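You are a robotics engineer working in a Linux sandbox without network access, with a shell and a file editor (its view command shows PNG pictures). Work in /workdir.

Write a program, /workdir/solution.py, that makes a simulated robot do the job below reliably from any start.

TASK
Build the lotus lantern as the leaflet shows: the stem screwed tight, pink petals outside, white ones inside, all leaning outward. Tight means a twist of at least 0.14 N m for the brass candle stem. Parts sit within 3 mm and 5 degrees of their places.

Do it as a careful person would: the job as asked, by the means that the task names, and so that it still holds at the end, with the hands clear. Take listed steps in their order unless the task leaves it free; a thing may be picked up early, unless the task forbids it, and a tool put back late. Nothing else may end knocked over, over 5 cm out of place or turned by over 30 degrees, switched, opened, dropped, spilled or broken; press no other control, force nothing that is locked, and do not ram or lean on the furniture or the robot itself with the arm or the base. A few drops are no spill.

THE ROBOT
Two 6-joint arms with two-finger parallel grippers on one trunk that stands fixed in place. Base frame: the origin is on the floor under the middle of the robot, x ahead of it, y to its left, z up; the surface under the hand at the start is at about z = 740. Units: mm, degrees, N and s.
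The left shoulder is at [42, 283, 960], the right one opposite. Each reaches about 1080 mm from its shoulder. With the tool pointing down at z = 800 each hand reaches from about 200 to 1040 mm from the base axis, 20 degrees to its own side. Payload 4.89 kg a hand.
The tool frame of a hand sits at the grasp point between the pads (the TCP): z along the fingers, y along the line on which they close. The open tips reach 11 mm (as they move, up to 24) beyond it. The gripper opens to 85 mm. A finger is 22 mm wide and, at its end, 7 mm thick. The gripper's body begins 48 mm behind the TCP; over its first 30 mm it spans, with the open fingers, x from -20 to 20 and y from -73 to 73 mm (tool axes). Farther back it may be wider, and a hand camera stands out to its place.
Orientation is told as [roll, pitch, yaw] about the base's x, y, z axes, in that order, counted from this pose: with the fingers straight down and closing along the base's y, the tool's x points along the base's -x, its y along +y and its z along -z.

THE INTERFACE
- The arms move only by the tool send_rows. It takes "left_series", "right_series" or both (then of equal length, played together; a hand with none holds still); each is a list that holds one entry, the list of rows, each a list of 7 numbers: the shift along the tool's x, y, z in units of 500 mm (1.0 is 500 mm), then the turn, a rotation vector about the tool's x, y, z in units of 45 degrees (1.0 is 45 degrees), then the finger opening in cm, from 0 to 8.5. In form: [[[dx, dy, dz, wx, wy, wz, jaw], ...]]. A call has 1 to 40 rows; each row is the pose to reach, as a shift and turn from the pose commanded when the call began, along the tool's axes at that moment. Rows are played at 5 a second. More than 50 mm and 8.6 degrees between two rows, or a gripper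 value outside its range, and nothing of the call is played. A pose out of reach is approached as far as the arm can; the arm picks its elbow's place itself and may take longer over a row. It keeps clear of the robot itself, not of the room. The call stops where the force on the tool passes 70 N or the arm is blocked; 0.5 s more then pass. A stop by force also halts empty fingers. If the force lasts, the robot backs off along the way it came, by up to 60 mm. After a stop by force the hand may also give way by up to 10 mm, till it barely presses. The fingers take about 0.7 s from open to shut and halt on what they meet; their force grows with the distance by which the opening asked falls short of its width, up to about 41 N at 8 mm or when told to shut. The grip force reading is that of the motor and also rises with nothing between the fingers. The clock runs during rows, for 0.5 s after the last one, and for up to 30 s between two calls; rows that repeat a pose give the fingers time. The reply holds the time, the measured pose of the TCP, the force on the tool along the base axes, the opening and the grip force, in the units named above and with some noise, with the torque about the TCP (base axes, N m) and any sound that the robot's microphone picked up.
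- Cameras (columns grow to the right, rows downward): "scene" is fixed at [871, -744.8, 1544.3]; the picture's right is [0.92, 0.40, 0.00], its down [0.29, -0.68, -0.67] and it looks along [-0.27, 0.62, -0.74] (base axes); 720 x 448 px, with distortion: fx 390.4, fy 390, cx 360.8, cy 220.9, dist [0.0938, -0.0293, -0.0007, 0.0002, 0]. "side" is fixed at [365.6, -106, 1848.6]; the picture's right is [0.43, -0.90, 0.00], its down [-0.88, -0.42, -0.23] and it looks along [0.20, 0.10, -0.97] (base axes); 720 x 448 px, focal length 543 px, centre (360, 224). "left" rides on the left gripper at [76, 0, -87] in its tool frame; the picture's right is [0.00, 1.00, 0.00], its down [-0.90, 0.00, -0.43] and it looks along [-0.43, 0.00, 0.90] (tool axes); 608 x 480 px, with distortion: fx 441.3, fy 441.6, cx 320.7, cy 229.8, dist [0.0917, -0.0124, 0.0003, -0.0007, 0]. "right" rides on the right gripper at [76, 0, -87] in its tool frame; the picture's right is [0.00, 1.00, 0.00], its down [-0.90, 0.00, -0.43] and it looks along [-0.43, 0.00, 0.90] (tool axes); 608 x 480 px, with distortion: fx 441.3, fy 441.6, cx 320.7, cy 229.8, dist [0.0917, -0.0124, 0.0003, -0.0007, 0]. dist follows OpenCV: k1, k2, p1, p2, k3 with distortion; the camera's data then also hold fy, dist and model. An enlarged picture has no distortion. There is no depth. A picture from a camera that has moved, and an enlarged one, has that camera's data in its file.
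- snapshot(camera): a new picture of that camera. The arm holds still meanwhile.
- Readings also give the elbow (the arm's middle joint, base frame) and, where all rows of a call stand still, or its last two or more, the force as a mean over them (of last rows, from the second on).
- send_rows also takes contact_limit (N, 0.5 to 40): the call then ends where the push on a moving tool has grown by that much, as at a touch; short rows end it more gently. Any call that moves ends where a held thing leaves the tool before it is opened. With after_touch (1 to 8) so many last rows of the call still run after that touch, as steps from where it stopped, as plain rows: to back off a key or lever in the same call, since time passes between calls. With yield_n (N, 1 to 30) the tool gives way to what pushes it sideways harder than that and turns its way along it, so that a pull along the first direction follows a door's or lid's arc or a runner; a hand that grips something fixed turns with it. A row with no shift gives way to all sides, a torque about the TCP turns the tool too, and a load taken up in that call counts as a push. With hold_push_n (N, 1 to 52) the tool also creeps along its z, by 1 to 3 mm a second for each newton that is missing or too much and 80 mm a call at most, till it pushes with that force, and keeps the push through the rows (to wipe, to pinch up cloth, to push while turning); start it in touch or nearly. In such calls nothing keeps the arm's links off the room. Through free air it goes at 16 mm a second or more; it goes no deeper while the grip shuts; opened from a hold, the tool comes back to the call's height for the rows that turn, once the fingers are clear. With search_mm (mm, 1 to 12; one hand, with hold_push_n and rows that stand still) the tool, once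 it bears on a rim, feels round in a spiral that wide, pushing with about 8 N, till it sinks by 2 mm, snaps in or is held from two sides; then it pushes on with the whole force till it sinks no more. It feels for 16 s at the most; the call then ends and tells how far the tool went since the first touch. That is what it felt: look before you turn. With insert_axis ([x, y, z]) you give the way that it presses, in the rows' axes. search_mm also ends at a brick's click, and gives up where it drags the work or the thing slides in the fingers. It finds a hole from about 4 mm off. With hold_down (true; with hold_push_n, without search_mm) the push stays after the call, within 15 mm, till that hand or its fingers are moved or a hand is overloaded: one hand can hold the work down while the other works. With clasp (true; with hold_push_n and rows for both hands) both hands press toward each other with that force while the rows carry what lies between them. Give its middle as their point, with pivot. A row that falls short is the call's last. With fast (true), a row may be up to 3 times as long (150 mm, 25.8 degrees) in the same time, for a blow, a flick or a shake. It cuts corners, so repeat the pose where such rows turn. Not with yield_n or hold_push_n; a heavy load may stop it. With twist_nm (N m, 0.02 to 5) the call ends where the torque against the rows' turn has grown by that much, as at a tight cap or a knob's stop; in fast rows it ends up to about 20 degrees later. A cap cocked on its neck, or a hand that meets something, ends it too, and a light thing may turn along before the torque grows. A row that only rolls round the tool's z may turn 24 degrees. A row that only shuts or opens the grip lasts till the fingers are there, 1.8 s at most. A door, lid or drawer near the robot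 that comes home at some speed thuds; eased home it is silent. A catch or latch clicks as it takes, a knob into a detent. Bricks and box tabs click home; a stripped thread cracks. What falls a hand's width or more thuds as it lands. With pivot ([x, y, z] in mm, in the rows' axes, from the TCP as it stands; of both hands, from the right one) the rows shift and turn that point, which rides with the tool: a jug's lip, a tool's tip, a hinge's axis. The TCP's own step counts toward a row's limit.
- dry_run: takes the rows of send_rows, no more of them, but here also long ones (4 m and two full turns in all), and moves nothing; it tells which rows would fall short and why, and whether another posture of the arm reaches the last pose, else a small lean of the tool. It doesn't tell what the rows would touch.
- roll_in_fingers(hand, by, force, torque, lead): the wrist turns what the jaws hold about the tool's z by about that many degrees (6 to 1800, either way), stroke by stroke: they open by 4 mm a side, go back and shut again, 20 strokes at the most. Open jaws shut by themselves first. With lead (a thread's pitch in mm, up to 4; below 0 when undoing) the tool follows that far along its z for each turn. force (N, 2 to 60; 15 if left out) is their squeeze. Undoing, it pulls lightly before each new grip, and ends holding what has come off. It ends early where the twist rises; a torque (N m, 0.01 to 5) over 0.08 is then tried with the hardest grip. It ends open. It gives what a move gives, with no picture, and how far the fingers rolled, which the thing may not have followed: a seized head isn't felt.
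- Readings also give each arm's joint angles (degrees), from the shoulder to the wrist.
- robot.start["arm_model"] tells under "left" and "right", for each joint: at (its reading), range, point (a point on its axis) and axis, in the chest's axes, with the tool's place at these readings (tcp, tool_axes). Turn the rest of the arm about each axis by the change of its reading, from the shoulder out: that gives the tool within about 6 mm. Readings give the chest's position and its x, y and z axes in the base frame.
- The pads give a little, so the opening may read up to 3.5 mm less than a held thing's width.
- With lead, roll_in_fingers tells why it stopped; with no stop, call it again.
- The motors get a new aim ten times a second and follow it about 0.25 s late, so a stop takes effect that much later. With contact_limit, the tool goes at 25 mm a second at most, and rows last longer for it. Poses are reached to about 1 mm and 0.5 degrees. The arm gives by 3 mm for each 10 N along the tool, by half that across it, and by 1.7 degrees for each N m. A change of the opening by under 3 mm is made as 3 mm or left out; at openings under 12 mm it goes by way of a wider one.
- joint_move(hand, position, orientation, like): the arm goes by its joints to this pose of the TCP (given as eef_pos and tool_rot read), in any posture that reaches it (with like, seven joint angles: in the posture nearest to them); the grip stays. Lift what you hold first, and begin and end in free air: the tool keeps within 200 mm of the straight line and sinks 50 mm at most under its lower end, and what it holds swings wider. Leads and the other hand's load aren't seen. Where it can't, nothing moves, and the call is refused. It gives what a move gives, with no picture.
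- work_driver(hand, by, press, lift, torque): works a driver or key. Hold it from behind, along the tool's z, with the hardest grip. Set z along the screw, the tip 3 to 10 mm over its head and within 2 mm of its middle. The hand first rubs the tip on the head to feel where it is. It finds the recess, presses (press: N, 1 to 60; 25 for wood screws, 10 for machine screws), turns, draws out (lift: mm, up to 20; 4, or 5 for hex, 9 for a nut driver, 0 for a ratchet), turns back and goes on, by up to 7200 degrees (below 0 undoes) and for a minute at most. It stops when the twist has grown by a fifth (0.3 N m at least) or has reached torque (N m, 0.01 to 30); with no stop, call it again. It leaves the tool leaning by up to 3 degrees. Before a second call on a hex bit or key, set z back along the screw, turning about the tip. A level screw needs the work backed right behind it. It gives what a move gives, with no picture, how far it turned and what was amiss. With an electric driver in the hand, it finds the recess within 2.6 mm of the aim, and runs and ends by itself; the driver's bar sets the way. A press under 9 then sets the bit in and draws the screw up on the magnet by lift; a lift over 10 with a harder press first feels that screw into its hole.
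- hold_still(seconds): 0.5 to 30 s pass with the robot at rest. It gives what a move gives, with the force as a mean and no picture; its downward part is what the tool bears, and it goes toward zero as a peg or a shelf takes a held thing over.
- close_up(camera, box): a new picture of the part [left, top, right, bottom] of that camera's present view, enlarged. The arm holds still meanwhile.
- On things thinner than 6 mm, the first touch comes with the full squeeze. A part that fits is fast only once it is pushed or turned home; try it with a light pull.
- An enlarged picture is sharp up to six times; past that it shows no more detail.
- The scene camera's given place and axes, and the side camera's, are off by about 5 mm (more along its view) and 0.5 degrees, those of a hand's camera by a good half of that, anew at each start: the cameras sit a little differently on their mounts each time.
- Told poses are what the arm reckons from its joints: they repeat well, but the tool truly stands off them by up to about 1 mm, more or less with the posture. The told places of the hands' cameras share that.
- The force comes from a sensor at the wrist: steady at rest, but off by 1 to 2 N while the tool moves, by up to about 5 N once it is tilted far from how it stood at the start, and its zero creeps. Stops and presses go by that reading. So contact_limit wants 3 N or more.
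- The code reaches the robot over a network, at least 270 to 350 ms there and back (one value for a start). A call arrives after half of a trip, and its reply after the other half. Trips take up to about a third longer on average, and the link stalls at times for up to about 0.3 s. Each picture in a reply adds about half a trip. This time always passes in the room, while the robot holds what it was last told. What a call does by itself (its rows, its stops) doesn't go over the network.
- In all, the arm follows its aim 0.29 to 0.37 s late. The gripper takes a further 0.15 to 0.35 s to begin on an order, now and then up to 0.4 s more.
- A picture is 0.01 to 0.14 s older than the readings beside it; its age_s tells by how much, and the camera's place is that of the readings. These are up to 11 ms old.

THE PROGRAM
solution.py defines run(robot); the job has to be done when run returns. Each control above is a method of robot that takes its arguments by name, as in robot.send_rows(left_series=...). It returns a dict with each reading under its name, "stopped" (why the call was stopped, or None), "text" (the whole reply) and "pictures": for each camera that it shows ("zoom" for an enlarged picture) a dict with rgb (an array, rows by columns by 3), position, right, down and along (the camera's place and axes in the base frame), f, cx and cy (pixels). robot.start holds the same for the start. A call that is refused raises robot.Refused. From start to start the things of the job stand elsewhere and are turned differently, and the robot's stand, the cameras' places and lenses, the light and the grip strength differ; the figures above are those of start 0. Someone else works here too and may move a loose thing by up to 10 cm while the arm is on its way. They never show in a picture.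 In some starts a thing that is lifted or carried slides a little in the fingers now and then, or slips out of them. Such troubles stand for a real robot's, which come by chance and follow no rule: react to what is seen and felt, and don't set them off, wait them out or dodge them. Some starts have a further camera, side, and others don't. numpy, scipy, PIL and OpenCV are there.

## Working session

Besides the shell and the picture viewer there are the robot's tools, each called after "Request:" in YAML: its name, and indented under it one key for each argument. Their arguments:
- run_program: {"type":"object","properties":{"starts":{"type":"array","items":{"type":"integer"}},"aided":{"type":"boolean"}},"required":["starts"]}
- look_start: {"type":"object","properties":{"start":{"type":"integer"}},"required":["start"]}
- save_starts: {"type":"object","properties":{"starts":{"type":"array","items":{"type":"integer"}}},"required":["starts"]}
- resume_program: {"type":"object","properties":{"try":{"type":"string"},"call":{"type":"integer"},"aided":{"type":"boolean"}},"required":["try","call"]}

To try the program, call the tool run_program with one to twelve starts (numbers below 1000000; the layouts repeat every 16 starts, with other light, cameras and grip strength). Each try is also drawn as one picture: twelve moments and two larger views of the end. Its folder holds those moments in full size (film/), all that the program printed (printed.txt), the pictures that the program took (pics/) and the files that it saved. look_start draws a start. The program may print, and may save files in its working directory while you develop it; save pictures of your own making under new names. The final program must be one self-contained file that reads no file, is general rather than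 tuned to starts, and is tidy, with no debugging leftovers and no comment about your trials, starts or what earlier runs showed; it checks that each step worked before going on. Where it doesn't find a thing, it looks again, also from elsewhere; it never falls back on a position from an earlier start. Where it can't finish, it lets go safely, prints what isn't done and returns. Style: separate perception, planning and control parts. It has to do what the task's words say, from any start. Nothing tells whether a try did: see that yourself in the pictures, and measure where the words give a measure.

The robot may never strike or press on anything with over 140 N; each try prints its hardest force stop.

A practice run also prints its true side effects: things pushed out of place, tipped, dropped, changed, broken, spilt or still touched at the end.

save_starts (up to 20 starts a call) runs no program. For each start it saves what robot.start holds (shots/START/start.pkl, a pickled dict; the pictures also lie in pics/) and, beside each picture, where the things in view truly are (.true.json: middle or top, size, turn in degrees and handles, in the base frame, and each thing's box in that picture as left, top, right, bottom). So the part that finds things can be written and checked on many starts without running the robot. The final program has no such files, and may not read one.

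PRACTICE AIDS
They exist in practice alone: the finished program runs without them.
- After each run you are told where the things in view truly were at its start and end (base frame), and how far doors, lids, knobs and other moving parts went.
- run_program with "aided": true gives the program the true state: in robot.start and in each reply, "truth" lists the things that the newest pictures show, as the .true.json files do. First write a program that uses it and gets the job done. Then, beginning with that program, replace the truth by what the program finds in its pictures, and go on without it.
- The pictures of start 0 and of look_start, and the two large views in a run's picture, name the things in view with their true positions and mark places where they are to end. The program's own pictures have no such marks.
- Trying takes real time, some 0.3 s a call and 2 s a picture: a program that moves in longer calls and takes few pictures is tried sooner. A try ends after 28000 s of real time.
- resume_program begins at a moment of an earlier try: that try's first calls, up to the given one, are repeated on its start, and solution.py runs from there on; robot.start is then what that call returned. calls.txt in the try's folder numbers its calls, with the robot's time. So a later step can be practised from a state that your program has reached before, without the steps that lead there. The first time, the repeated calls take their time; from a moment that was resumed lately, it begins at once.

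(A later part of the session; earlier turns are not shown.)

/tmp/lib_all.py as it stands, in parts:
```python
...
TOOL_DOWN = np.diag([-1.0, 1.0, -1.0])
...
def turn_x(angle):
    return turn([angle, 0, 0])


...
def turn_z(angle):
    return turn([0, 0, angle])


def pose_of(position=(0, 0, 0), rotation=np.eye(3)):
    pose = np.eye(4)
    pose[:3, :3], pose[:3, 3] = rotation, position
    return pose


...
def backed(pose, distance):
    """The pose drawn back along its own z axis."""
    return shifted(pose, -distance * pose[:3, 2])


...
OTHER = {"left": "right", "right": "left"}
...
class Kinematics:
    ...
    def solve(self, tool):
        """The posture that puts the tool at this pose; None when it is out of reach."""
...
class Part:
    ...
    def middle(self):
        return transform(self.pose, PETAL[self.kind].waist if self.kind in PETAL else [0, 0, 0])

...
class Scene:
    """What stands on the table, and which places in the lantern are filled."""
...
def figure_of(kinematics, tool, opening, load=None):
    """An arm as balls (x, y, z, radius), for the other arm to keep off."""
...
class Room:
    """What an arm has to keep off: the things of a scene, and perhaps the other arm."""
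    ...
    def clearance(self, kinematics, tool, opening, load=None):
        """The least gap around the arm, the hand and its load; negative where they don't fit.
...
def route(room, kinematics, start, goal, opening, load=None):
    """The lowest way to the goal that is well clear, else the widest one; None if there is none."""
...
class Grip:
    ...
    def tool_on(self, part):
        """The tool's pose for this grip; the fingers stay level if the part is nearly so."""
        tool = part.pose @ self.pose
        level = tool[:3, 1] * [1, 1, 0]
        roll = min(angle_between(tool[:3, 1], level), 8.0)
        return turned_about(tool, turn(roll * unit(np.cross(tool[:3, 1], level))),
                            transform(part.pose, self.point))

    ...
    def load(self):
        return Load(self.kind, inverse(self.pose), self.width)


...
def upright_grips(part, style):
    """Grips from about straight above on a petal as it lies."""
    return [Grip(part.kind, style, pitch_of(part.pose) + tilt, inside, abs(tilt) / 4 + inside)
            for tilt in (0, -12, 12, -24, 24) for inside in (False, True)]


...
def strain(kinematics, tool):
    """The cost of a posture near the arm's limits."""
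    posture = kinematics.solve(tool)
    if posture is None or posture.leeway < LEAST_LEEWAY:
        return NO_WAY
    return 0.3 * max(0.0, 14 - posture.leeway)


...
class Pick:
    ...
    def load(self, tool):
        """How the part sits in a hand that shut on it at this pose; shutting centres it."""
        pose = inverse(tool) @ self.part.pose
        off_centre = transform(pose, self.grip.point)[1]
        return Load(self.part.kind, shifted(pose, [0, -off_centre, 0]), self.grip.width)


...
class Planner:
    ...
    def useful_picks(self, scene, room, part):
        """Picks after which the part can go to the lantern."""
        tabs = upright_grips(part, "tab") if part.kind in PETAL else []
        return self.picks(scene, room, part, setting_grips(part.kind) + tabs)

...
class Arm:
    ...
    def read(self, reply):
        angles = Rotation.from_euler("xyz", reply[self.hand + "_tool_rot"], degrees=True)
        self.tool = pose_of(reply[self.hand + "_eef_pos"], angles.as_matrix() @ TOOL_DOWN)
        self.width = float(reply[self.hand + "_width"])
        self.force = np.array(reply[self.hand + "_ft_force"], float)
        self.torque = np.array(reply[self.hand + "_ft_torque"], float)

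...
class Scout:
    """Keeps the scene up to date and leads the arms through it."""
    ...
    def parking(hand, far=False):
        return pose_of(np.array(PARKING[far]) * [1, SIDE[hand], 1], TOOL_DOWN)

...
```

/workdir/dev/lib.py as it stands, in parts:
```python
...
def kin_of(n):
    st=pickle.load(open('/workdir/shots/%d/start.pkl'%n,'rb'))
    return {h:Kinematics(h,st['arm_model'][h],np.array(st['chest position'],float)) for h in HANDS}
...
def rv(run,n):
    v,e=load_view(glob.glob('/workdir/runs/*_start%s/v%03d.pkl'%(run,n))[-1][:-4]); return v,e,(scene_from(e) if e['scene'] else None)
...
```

```bash
cd /workdir && cat > /tmp/a.py <<'EOF'
import pickle, cv2, numpy as np
ims=[]
for s,n in ((71,46),(71,50),(70,83),(70,143)):
    d,e=pickle.load(open(f'/workdir/runs/019_start{s}/v{n:03d}.pkl','rb'))
    ims.append(cv2.resize(d['rgb'][:,:,::-1],(608,480)))
cv2.imwrite('/tmp/m.png',np.vstack([np.hstack(ims[:2]),np.hstack(ims[2:])]))
EOF
python /tmp/a.py; grep -E "Setback|JOB|laid|DRAG|!!|SURVEY|drag|loose" runs/019_start70/printed.txt | cut -c1-200 | sed -n '22,70p'
```

```text
 433   loose v39 ('0.82', '[ 0.8  0.5 -0.8] [-0.2  0.7 -0.1]')
 466 JOB pink [574. 320. 768.] 0.47 left waist -20 in c4 -> ('pink', 2) None cpu 27
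 471   loose v43 ('0.81', '[-0.3  1.6 -1.1] [-1.9 -1.   0.5]')
 471 JOB pink [574. 319. 766.] 0.81 left waist -35 in c7 -> ('pink', 2) None cpu 28
 474   loose v44 ('0.86', '[ 0.   0.1 -0. ] [-0.9 -0.1 -0.2]')
 510 JOB white [373.  -1. 743.] 1.00 left tab 109.00000000000001 out c-0 -> ('white', 2) (15, True, array([410., 118., 815.])) cpu 30
 520   loose v48 ('0.74', '[-0.3  1.2 -1.3] [ 0.9  0.3 -0.4]')
 574 JOB white [ 570. -503.  743.] 0.58 right tab 108.94189588675148 out c-2 -> ('white', 0) (15, True, array([ 550., -353.,  815.])) cpu 33
 586   loose v53 ('0.75', '[-0.4  1.1 -1.1] [1.  0.1 0.1]')
 650 JOB white [ 380. -483.  743.] 0.62 right tab 108.99883483199689 out c-2 -> ('white', 4) (15, True, array([ 410., -421.,  815.])) cpu 35
 660   loose v58 ('0.84', '[-0.1  1.6 -0.2] [ 0.8  0.2 -0. ]')
 710 JOB white [ 337. -361.  743.] 0.40 left tab 132.9907611521142 in c11 -> ('white', 5) (25, True, array([ 410., -286.,  815.])) cpu 37
Setback: the left hand has no clear way.
 739 SURVEY v72 base [ 556.3 -104.5] -25.9 leaflet True racks 2 w0.60 w0.58 w0.45
 739 JOB white [ 337. -360.  743.] 0.45 left tab 132.98732363632408 out c17 -> ('white', 5) (25, True, array([ 340., -353.,  815.])) cpu 45
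Setback: the left hand has no clear way.
 770 SURVEY v82 base [ 556.3 -104.5] -25.9 leaflet True racks 2 w0.60 w0.59 w0.42
 770 DRAG white [ 338. -360.  743.] left [ -6.2 -12.5   0. ]
 782   loose v83 ('0.65', '[ 1.5  0.8 -1.3] [-0.7 -5.2 -2. ]')
 791   dragged
 815 SURVEY v93 base [ 556.3 -104.5] -25.9 leaflet True racks 2 w0.61 w0.59 w0.48
 815 DRAG white [ 335. -365.  743.] left [-21.9 -12.1   0. ]
 828   loose v94 ('0.76', '[ 1.4  0.3 -1.7] [ 0.7 -1.1  3.6]')
 839   dragged
 864 SURVEY v104 base [ 556.3 -104.5] -25.9 leaflet True racks 2 w0.62 w0.60 w0.54
 864 DRAG white [ 331. -367.  743.] left [ -7.4 -11.9   0. ]
 875   loose v105 ('0.75', '[ 1.4  0.7 -0.6] [ 1.  -1.8 -2.3]')
 885   dragged
 910 SURVEY v115 base [ 556.3 -104.5] -25.9 leaflet True racks 2 w0.61 w0.60 w0.58
 910 DRAG white [ 330. -368.  743.] left [  6.5 -12.4   0. ]
 925   loose v116 ('0.88', '[ 0.4  0.8 -0.7] [1.1 0.7 3.3]')
 935   dragged
 961 SURVEY v126 base [ 556.3 -104.5] -25.9 leaflet True racks 2 w0.64 w0.63 w0.63
 961 DRAG white [ 331. -370.  743.] left [-13.6 -21.    0. ]
 975   loose v127 ('0.85', '[ 0.9  0.8 -0.3] [ 0.9 -0.7 -3.1]')
 985   dragged
1010 SURVEY v137 base [ 556.3 -104.5] -25.9 leaflet True racks 2 w0.63 w0.63 w0.62
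1010 JOB white [ 317. -317.  743.] 0.62 left tab 108.98444773363748 out c1 -> ('white', 3) (25, True, array([ 340., -286.,  815.])) cpu 93
1022   loose v138 ('0.77', '[ 0.3  0.6 -2.3] [ 0.7  0.1 -0.4]')
1080 JOB white [ 330. -372.  743.] 0.63 left tab 108.96748807850643 out c1 -> ('white', 5) (25, True, array([ 340., -353.,  815.])) cpu 95
Setback: the left hand has no clear way.
1110 SURVEY v152 base [ 556.4 -104.2] -25.9 leaflet True racks 2 w0.63 w0.61
1110 JOB white [ 331. -372.  743.] 0.61 left tab 109.03473103747642 in c5 -> ('white', 5) (25, True, array([ 340., -353.,  815.])) cpu 103
1126   loose v153 ('0.69', '[ 1.1  1.1 -0.3] [0.6 0.1 0.3]')
1195 JOB white [ 388. -340.  743.] 0.63 right tab 108.98962501005681 out c0 -> ('white', 1) (25, True, array([ 410., -286.,  815.])) cpu 105
1201   loose v158 ('0.71', '[-0.   1.5 -0.4] [ 0.7  0.5 -0.5]')
```

View /tmp/m.png

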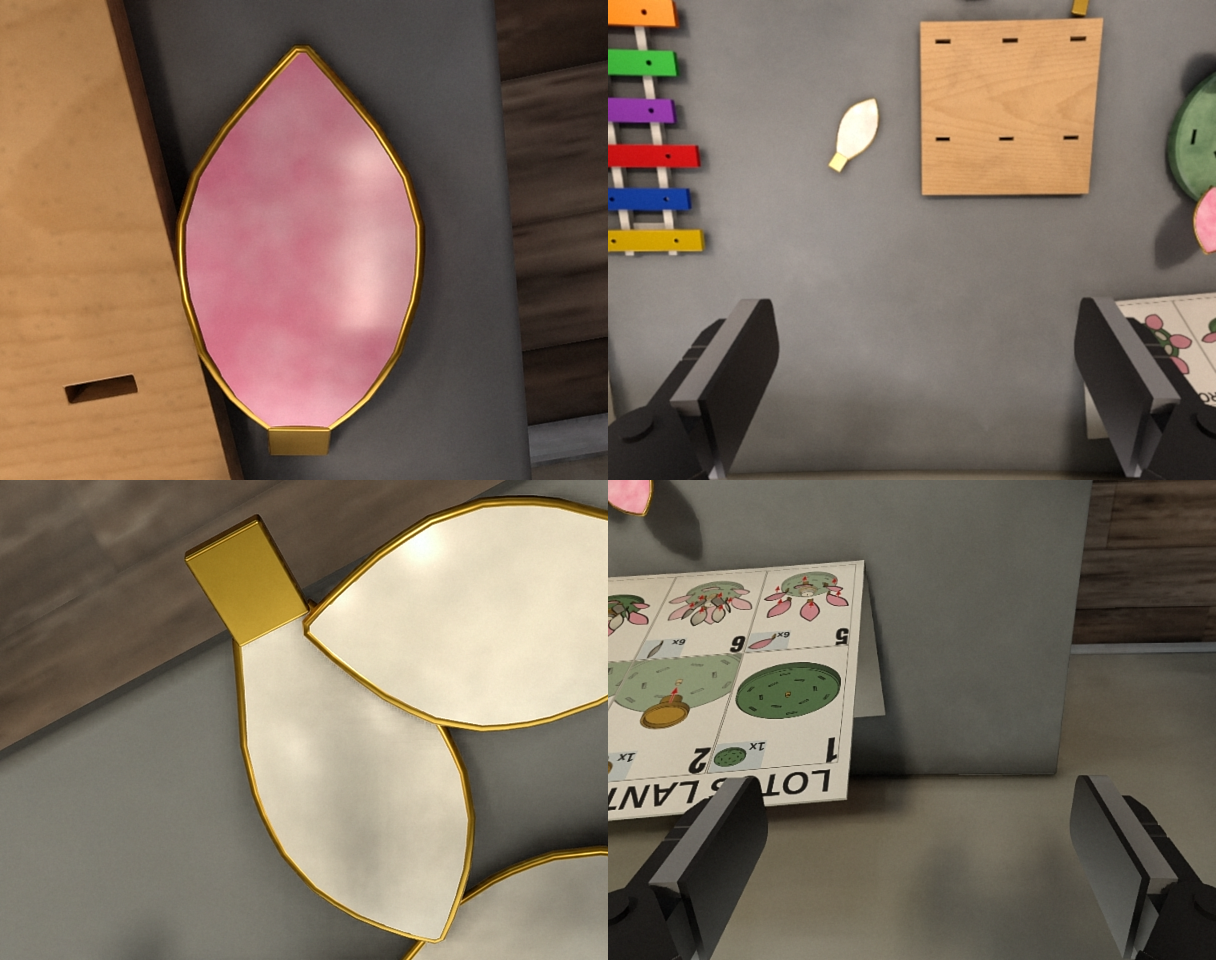

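```bash
cd /workdir && grep -v "seated" runs/019_start73/printed.txt | cut -c1-190 | sed -n '52,125p'; grep -v seated runs/019_start72/printed.txt | cut -c1-170 | sed -n '22,36p'
```

```text
 360   held v29 0.85 [ 0.  -0.5  1.7] [ 2.   0.  -3.2]
 360   base v29 0.98 18 [-1.1  0.3  0. ]
 370   press [-0.7  1.   2.9] -> [ -0.5   0.8 -11.8] False [-0.8 -1.   3.3]
 376 JOB pink [506. 285. 754.] 0.59 left waist -20 in c-1 -> ('pink', 4) None cpu 17
 383   loose v31 ('0.83', '[-0.9  1.2 -1.3] [ 0.2 -0.5 -0.2]')
 391   touch [ 0.5  0.3 -3.8] [-0.8  1.7 -0.1]
 392   reach [ 0.  -0.1  1.5] tips -0.8
 394   grasp left 53.2 44.2
 401   held v32 0.72 [ 0.1 -0.8 -0. ] [ 0.  -0.7 -0.9]
 406   held v33 0.72 [ 0.  -0.1 -0.1] [ 0.4 -0.1 -0. ]
 406   base v33 0.97 18 [-0.4  0.5  0.1]
 415   press [-0.1 -0.2  4.2] -> [ -0.1  -0.2 -11. ] True [ 0.  -1.7  0.9]
 420 JOB pink [643. 233. 766.] 0.59 left waist -35 in c7 -> ('pink', 1) None cpu 19
 425   loose v35 ('0.82', '[-1.2 -0.4 -0.9] [-0.9  0.3  2.1]')
 432   touch [-0.4 -0.  -1.7] [-0.5  0.   1.1]
 433   reach [-0.6 -0.1  2.2] tips -1.6
 436   grasp left 53.5 44.8
 440   !! stopped in row 8 (left hand): the held thing left the tool; the commanded pose is now the measured one []
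Setback: the pink petal left the left hand.
 466   base v45 0.54 403 [-0.3  0.5  0.2]
 466 SURVEY v45 base [638.6 -86.3] -3.7 leaflet True racks 2 p0.57 p0.55 p0.51 w0.68 w0.62 w0.61 w0.60 w0.56 w0.46
 466 JOB pink [651. 125. 761.] 0.51 left tab 153.4132785207086 in c0 -> ('pink', 1) (-20, True, array([550., 118., 870.])) cpu 32
 482   loose v46 ('0.68', '[0.7 1.1 0.3] [-1.3 -1.   1.5]')
 489   reach [-0.3  0.2  0.6] tips 19.4
 490   grasp left 16.0 44.4
 503   held v47 0.75 [ 0.5 -0.7 -1.1] [-2.1 -0.1 -2.4]
 512   grasp right 53.2 44.9
 524   held v48 0.89 [-0.2 -0.5  1.1] [-1.3 -0.7  0.1]
 530   held v49 0.85 [-0. -0. -0.] [-0.2 -0.2 -0. ]
 530   base v49 0.99 17 [-1.4  0.3 -0.1]
 540   press [-0.6  0.3  3.5] -> [ -0.4   0.3 -11.5] True [ 0.3 -1.2  0.6]
 545 JOB pink [824.  40. 755.] 0.55 left waist -42 in c7 -> ('pink', 0) None cpu 34
 554   loose v51 ('0.69', '[-1.5  1.3 -0.3] [0.3 0.  0.3]')
 563   reach [-0.4  0.3 -0.8] tips 4.3
 565   grasp left 53.5 44.9
 570   held v52 0.85 [-0.4  0.   2.2] [-0.6  1.6  4.9]
Setback: the petal can't go in as it is held.
 582   touch [  1.6  -1.2 -12. ] [-0.1  0.6  1.3]
 586   laid [817.6  48.5 754.3]
 612   base v62 0.52 169 [-0.5 -0.6  0.2]
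 612 SURVEY v62 base [637.6 -85.2] -3.8 leaflet True racks 2 p0.60 p0.57 w0.68 w0.61 w0.60 w0.59 w0.58 w0.37
 612 JOB pink [819.  46. 754.] 0.57 right waist -20 in c0 -> ('pink', 0) None cpu 42
 626   loose v63 ('0.86', '[ 0.3  0.1 -2.2] [-0.  -0.4 -0.8]')
 634   touch [-0.5 -0.4 -3.5] [ 0.7 -1.7  0.2]
 635   reach [-0.7 -0.8  0.8] tips -0.5
 637   grasp right 53.5 44.6
 645   held v64 0.91 [-0.  -0.2 -0.1] [0.2 1.  1.1]
 650   held v65 0.92 [ 0.  -0.1  0. ] [-0.2  0.2 -0.3]
 650   base v65 1.00 16 [-0.5  0.1 -0. ]
 656   press [-0.2 -0.1  4.9] -> [ -0.4   0.  -11.8] False [ 0.2 -2.9  0.8]
 662 JOB pink [493.  16. 754.] 0.60 left across -71.94877111417738 out c6 -> None None cpu 48
 676   loose v67 ('0.78', '[-0.4  1.9  0.6] [-0.5  0.2  0.7]')
 682   reach [ 0.7  0.2 -0.3] tips 2.7
 684   grasp left 53.5 43.9
 696   touch [  4.1   1.  -10.5] [ 0.1 -1.7  1.7]
 701   laid [817.6  48.5 754.3]
 701 JOB pink [818.  48. 754.] 1.00 left waist -20 in c-0 -> ('pink', 3) None cpu 50
 710   loose v68 ('0.84', '[ 0.5 -0.3 -1.7] [ 0.2 -0.5 -0.3]')
 716   touch [ 0.4  0.  -4. ] [-1.5  2.   0.5]
 718   reach [-0.5  0.4  1.1] tips -0.5
 720   grasp left 53.2 44.8
 726   held v69 0.81 [-0.3  0.6 -1.3] [0.  0.2 0.5]
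 731   held v70 0.81 [ 0.  -0.1 -0. ] [ 0.2 -0.  -0.1]
 731   base v70 0.98 16 [-1.4 -0.   0. ]
 741   press [0.7 0.1 3.3] -> [  0.1  -0.1 -11.7] True [ 0.2 -1.1  2. ]
 746 JOB white [ 508. -275.  743.] 0.61 left tab 109.15907644080494 out c1 -> ('white', 2) (15, True, array([ 550., -353.,  815.])) cpu 53
 759   loose v72 ('0.82', '[ 0.6  1.2 -0.6] [ 0.7  0.2 -0.3]')
 765   reach [-0.   0.1 -0.6] tips 4.1
 766   grasp left 16.0 45.3
 769   !! stopped in row 5 (left hand): the held thing left the tool; the commanded pose is now the measured one []
Setback: the white petal left the left hand.
 797   base v82 0.57 268 [0.7 0.4 0.2]
 797 SURVEY v82 base [637.6 -86.2] -3.8 leaflet True racks 2 w0.67 w0.65 w0.62 w0.59 w0.56 w0.52
 797 JOB white [ 510. -292.  743.] 0.59 right tab 109.14051568900292 out c-1 -> ('white', 3) (15, True, array([ 550., -353.,  815.])) cpu 66
 213   base v18 0.99 166 [-0.1 -0.  -0. ]
 213 JOB tealight [523. -10. 759.] 0.98 right rim 0 in c-0 -> ('tealight', 0) None cpu 8
 221   loose v19 ('0.94', '[0.9 1.3 0.1] [-0. -0. -0.]')
 230   reach [-0.3  0.1 -0.5] tips 12.0
Setback: the fingers shut to 34 mm on the tealight.
 258   base v29 0.88 889 [-0.2 -0.6 -0.1]
 258 SURVEY v29 base [716.4  24.9] 7.1 leaflet True racks 2 t0.97 p0.66 p0.66 p0.63 p0.62 p0.56 p0.51 w0.66 w0.65 w0.61 w0.59 w0.58 w0.54
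 258 JOB tealight [518. -93. 758.] 0.97 right rim 0 in c-0 -> ('tealight', 0) None cpu 17
 269   loose v30 ('0.91', '[1.  0.8 0.1] [ 0. -0. -0.]')
 275   reach [ 0.3 -0.1 -0.2] tips 11.6
 277   grasp right 38.1 6.3
 282   rings v31 0.98 [-0.2 -0.4  1.4] [-0.1 -0.3  0. ]
 282   base v31 0.98 143 [ 0.2  0.2 -0. ]
 292   press [-0.3  0.3  3.2] -> [ -0.    0.3 -11.5] False [-0.4 -0.5  3.6]
 296   base v32 0.98 164 [-0.1 -0.2 -0. ]
```

```bash
cd /workdir && cat > /tmp/a.py <<'EOF'
exec(open('/workdir/dev/lib.py').read())
v,e,sc=rv(70,143)
K=kin_of(6); P=Planner(K)
print([(p.kind,p.middle.round()) for p in sc.loose])
part=min(sc.loose,key=lambda p:np.linalg.norm(p.middle-[330,-372,743]))
for pk in P.useful_picks(sc,Room(sc),part):
    out=[]
    for far in (0,1):
        fig=figure_of(K[OTHER[pk.hand]],Scout.parking(OTHER[pk.hand],far),85)
        room=Room(sc,figure=fig); g=backed(pk.tool,70)
        r=route(room,K[pk.hand],Scout.parking(pk.hand),g,85)
        out.append((round(room.clearance(K[pk.hand],g,85)), r and len(r)))
    print(pk.hand,pk.grip.style,round(pk.grip.angle),pk.grip.camera_inside,round(pk.cost),out,K[pk.hand].solve(pk.tool).joints.round())
for g in upright_grips(part,'tab'):
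    t=g.tool_on(part); s=K['right'].solve(t); print(round(g.angle),g.camera_inside,s and (s.joints.round(),round(s.leeway)))
print(K['right'].limits)
EOF
OMP_NUM_THREADS=1 python /tmp/a.py
```

```text
[('white', array([ 388., -340.,  743.])), ('white', array([ 330., -372.,  743.]))]
left tab 109 False 1 [(-7, None), (-73, None)] [ 65.  58.  59. 117.  90.  62.]
left tab 109 True 2 [(15, 27), (-37, None)] [  65.   58.   59.  117.   90. -118.]
left tab 97 False 5 [(23, 19), (-32, None)] [ 62.  60.  53. 107.  80.  59.]
left tab 97 True 6 [(23, 27), (13, 27)] [  62.   60.   53.  107.   80. -121.]
right tab 85 False 8 [(40, 7), (40, 7)] [-16.   6. 149. 131.  95. -12.]
left tab 121 False 9 [(-43, None), (-92, None)] [ 68.  57.  63. 125. 101.  65.]
left tab 121 True 10 [(-43, None), (-92, None)] [  68.   57.   63.  125.  101. -115.]
left tab 85 False 10 [(-16, None), (3, None)] [59. 64. 45. 96. 70. 54.]
right tab 85 True 10 [(40, 23), (40, 23)] [-16.   6. 149. 131.  95. 168.]
left tab 85 True 11 [(-16, None), (40, 28)] [  59.   64.   45.   96.   70. -126.]
left tab 133 True 12 [(-100, None), (-103, None)] [  72.   57.   66.  133.  112. -112.]
109 False (array([-23.,  -4., 167., 164.,  90., -21.]), -8)
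109 True (array([-23.,  -4., 167., 164.,  90., 159.]), -8)
97 False (array([-19.,  -0., 158., 146.,  93., -16.]), 1)
97 True (array([-19.,  -0., 158., 146.,  93., 164.]), 1)
121 False None
121 True None
85 False (array([-16.,   6., 149., 132.,  95., -12.]), 10)
85 True (array([-16.,   6., 149., 132.,  95., 168.]), 7)
133 False None
133 True None
[[-170.  170.]
 [ -95.  112.]
 [   2.  164.]
 [ -66.  273.]
 [-170.  170.]
 [-175.  175.]]
```

```bash
cd /workdir && cat > /tmp/a.py <<'EOF'
exec(open('/workdir/dev/lib.py').read())
K=kin_of(6)
sc=Scene(pose_of([900,0,764]))
rng=np.random.default_rng(0)
goals=[]
while len(goals)<150:
    R=turn_z(rng.uniform(0,360))@turn_x(rng.uniform(0,35))@TOOL_DOWN
    t=pose_of([rng.uniform(300,650),rng.uniform(-480,-150),rng.uniform(790,850)],R)
    if strain(K['left'],t)<2: goals.append(t)
for spot in ([480,450,1050],[330,600,1120],[200,700,1150],[120,720,1150],[250,780,1200],[620,620,1200],[450,700,1250],[300,650,1300]):
    tool=pose_of(np.array(spot)*[1,-1,1],TOOL_DOWN); s=K['right'].solve(tool)
    if s is None: print(spot,None); continue
    room=Room(sc,figure=figure_of(K['right'],tool,85))
    c=np.array([room.clearance(K['left'],g,85) for g in goals])
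    print(spot,s.joints.round(),round(s.leeway),(c<10).mean(),(c<0).mean(), s.balls.min(0).round(), s.balls.max(0).round())
EOF
OMP_NUM_THREADS=1 python /tmp/a.py; python - <<'EOF'
import cv2,numpy as np
ims=[cv2.imread(f'/workdir/shots/{n}/pics/000_scene.png') for n in (0,1,2,5,9,12)]
cv2.imwrite('/tmp/m.png',np.vstack([np.hstack(ims[i:i+2]) for i in (0,2,4)]))
EOF
```

```text
[480, 450, 1050] [-23. -11. 114. 102.  90. -23.] 45 0.17333333333333334 0.12 [ -17. -535.  960.] [ 480. -261. 1377.]
[330, 600, 1120] [-58. -27. 114.  86.  90. -58.] 27 0.17333333333333334 0.12666666666666668 [ -44. -600.  960.] [ 330. -181. 1377.]
[200, 700, 1150] [-89. -29. 110.  81.  90. -89.] -6 0.16666666666666666 0.13333333333333333 [  55. -700.  960.] [ 200. -213. 1407.]
[120, 720, 1150] [-105.  -30.  111.   81.   90. -105.] -25 0.12 0.11333333333333333 [  16. -720.  960.] [ 247. -215. 1407.]
[250, 780, 1200] [-81. -14.  94.  80.  90. -81.] 7 0.13333333333333333 0.11333333333333333 [  45. -780.  960.] [ 250. -299. 1457.]
[620, 620, 1200] [-33.  13.  67.  80.  90. -33.] 53 0.11333333333333333 0.08 [ 134. -679.  960.] [ 620. -304. 1457.]
[450, 700, 1250] [-52.  -2.  76.  74.  90. -52.] 62 0.16 0.13333333333333333 [  50. -704.  960.] [ 450. -322. 1507.]
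[300, 650, 1300] [-68. -20.  82.  62.  90. -68.] 19 0.16666666666666666 0.12666666666666668 [   5. -650.  960.] [ 300. -235. 1557.]
```

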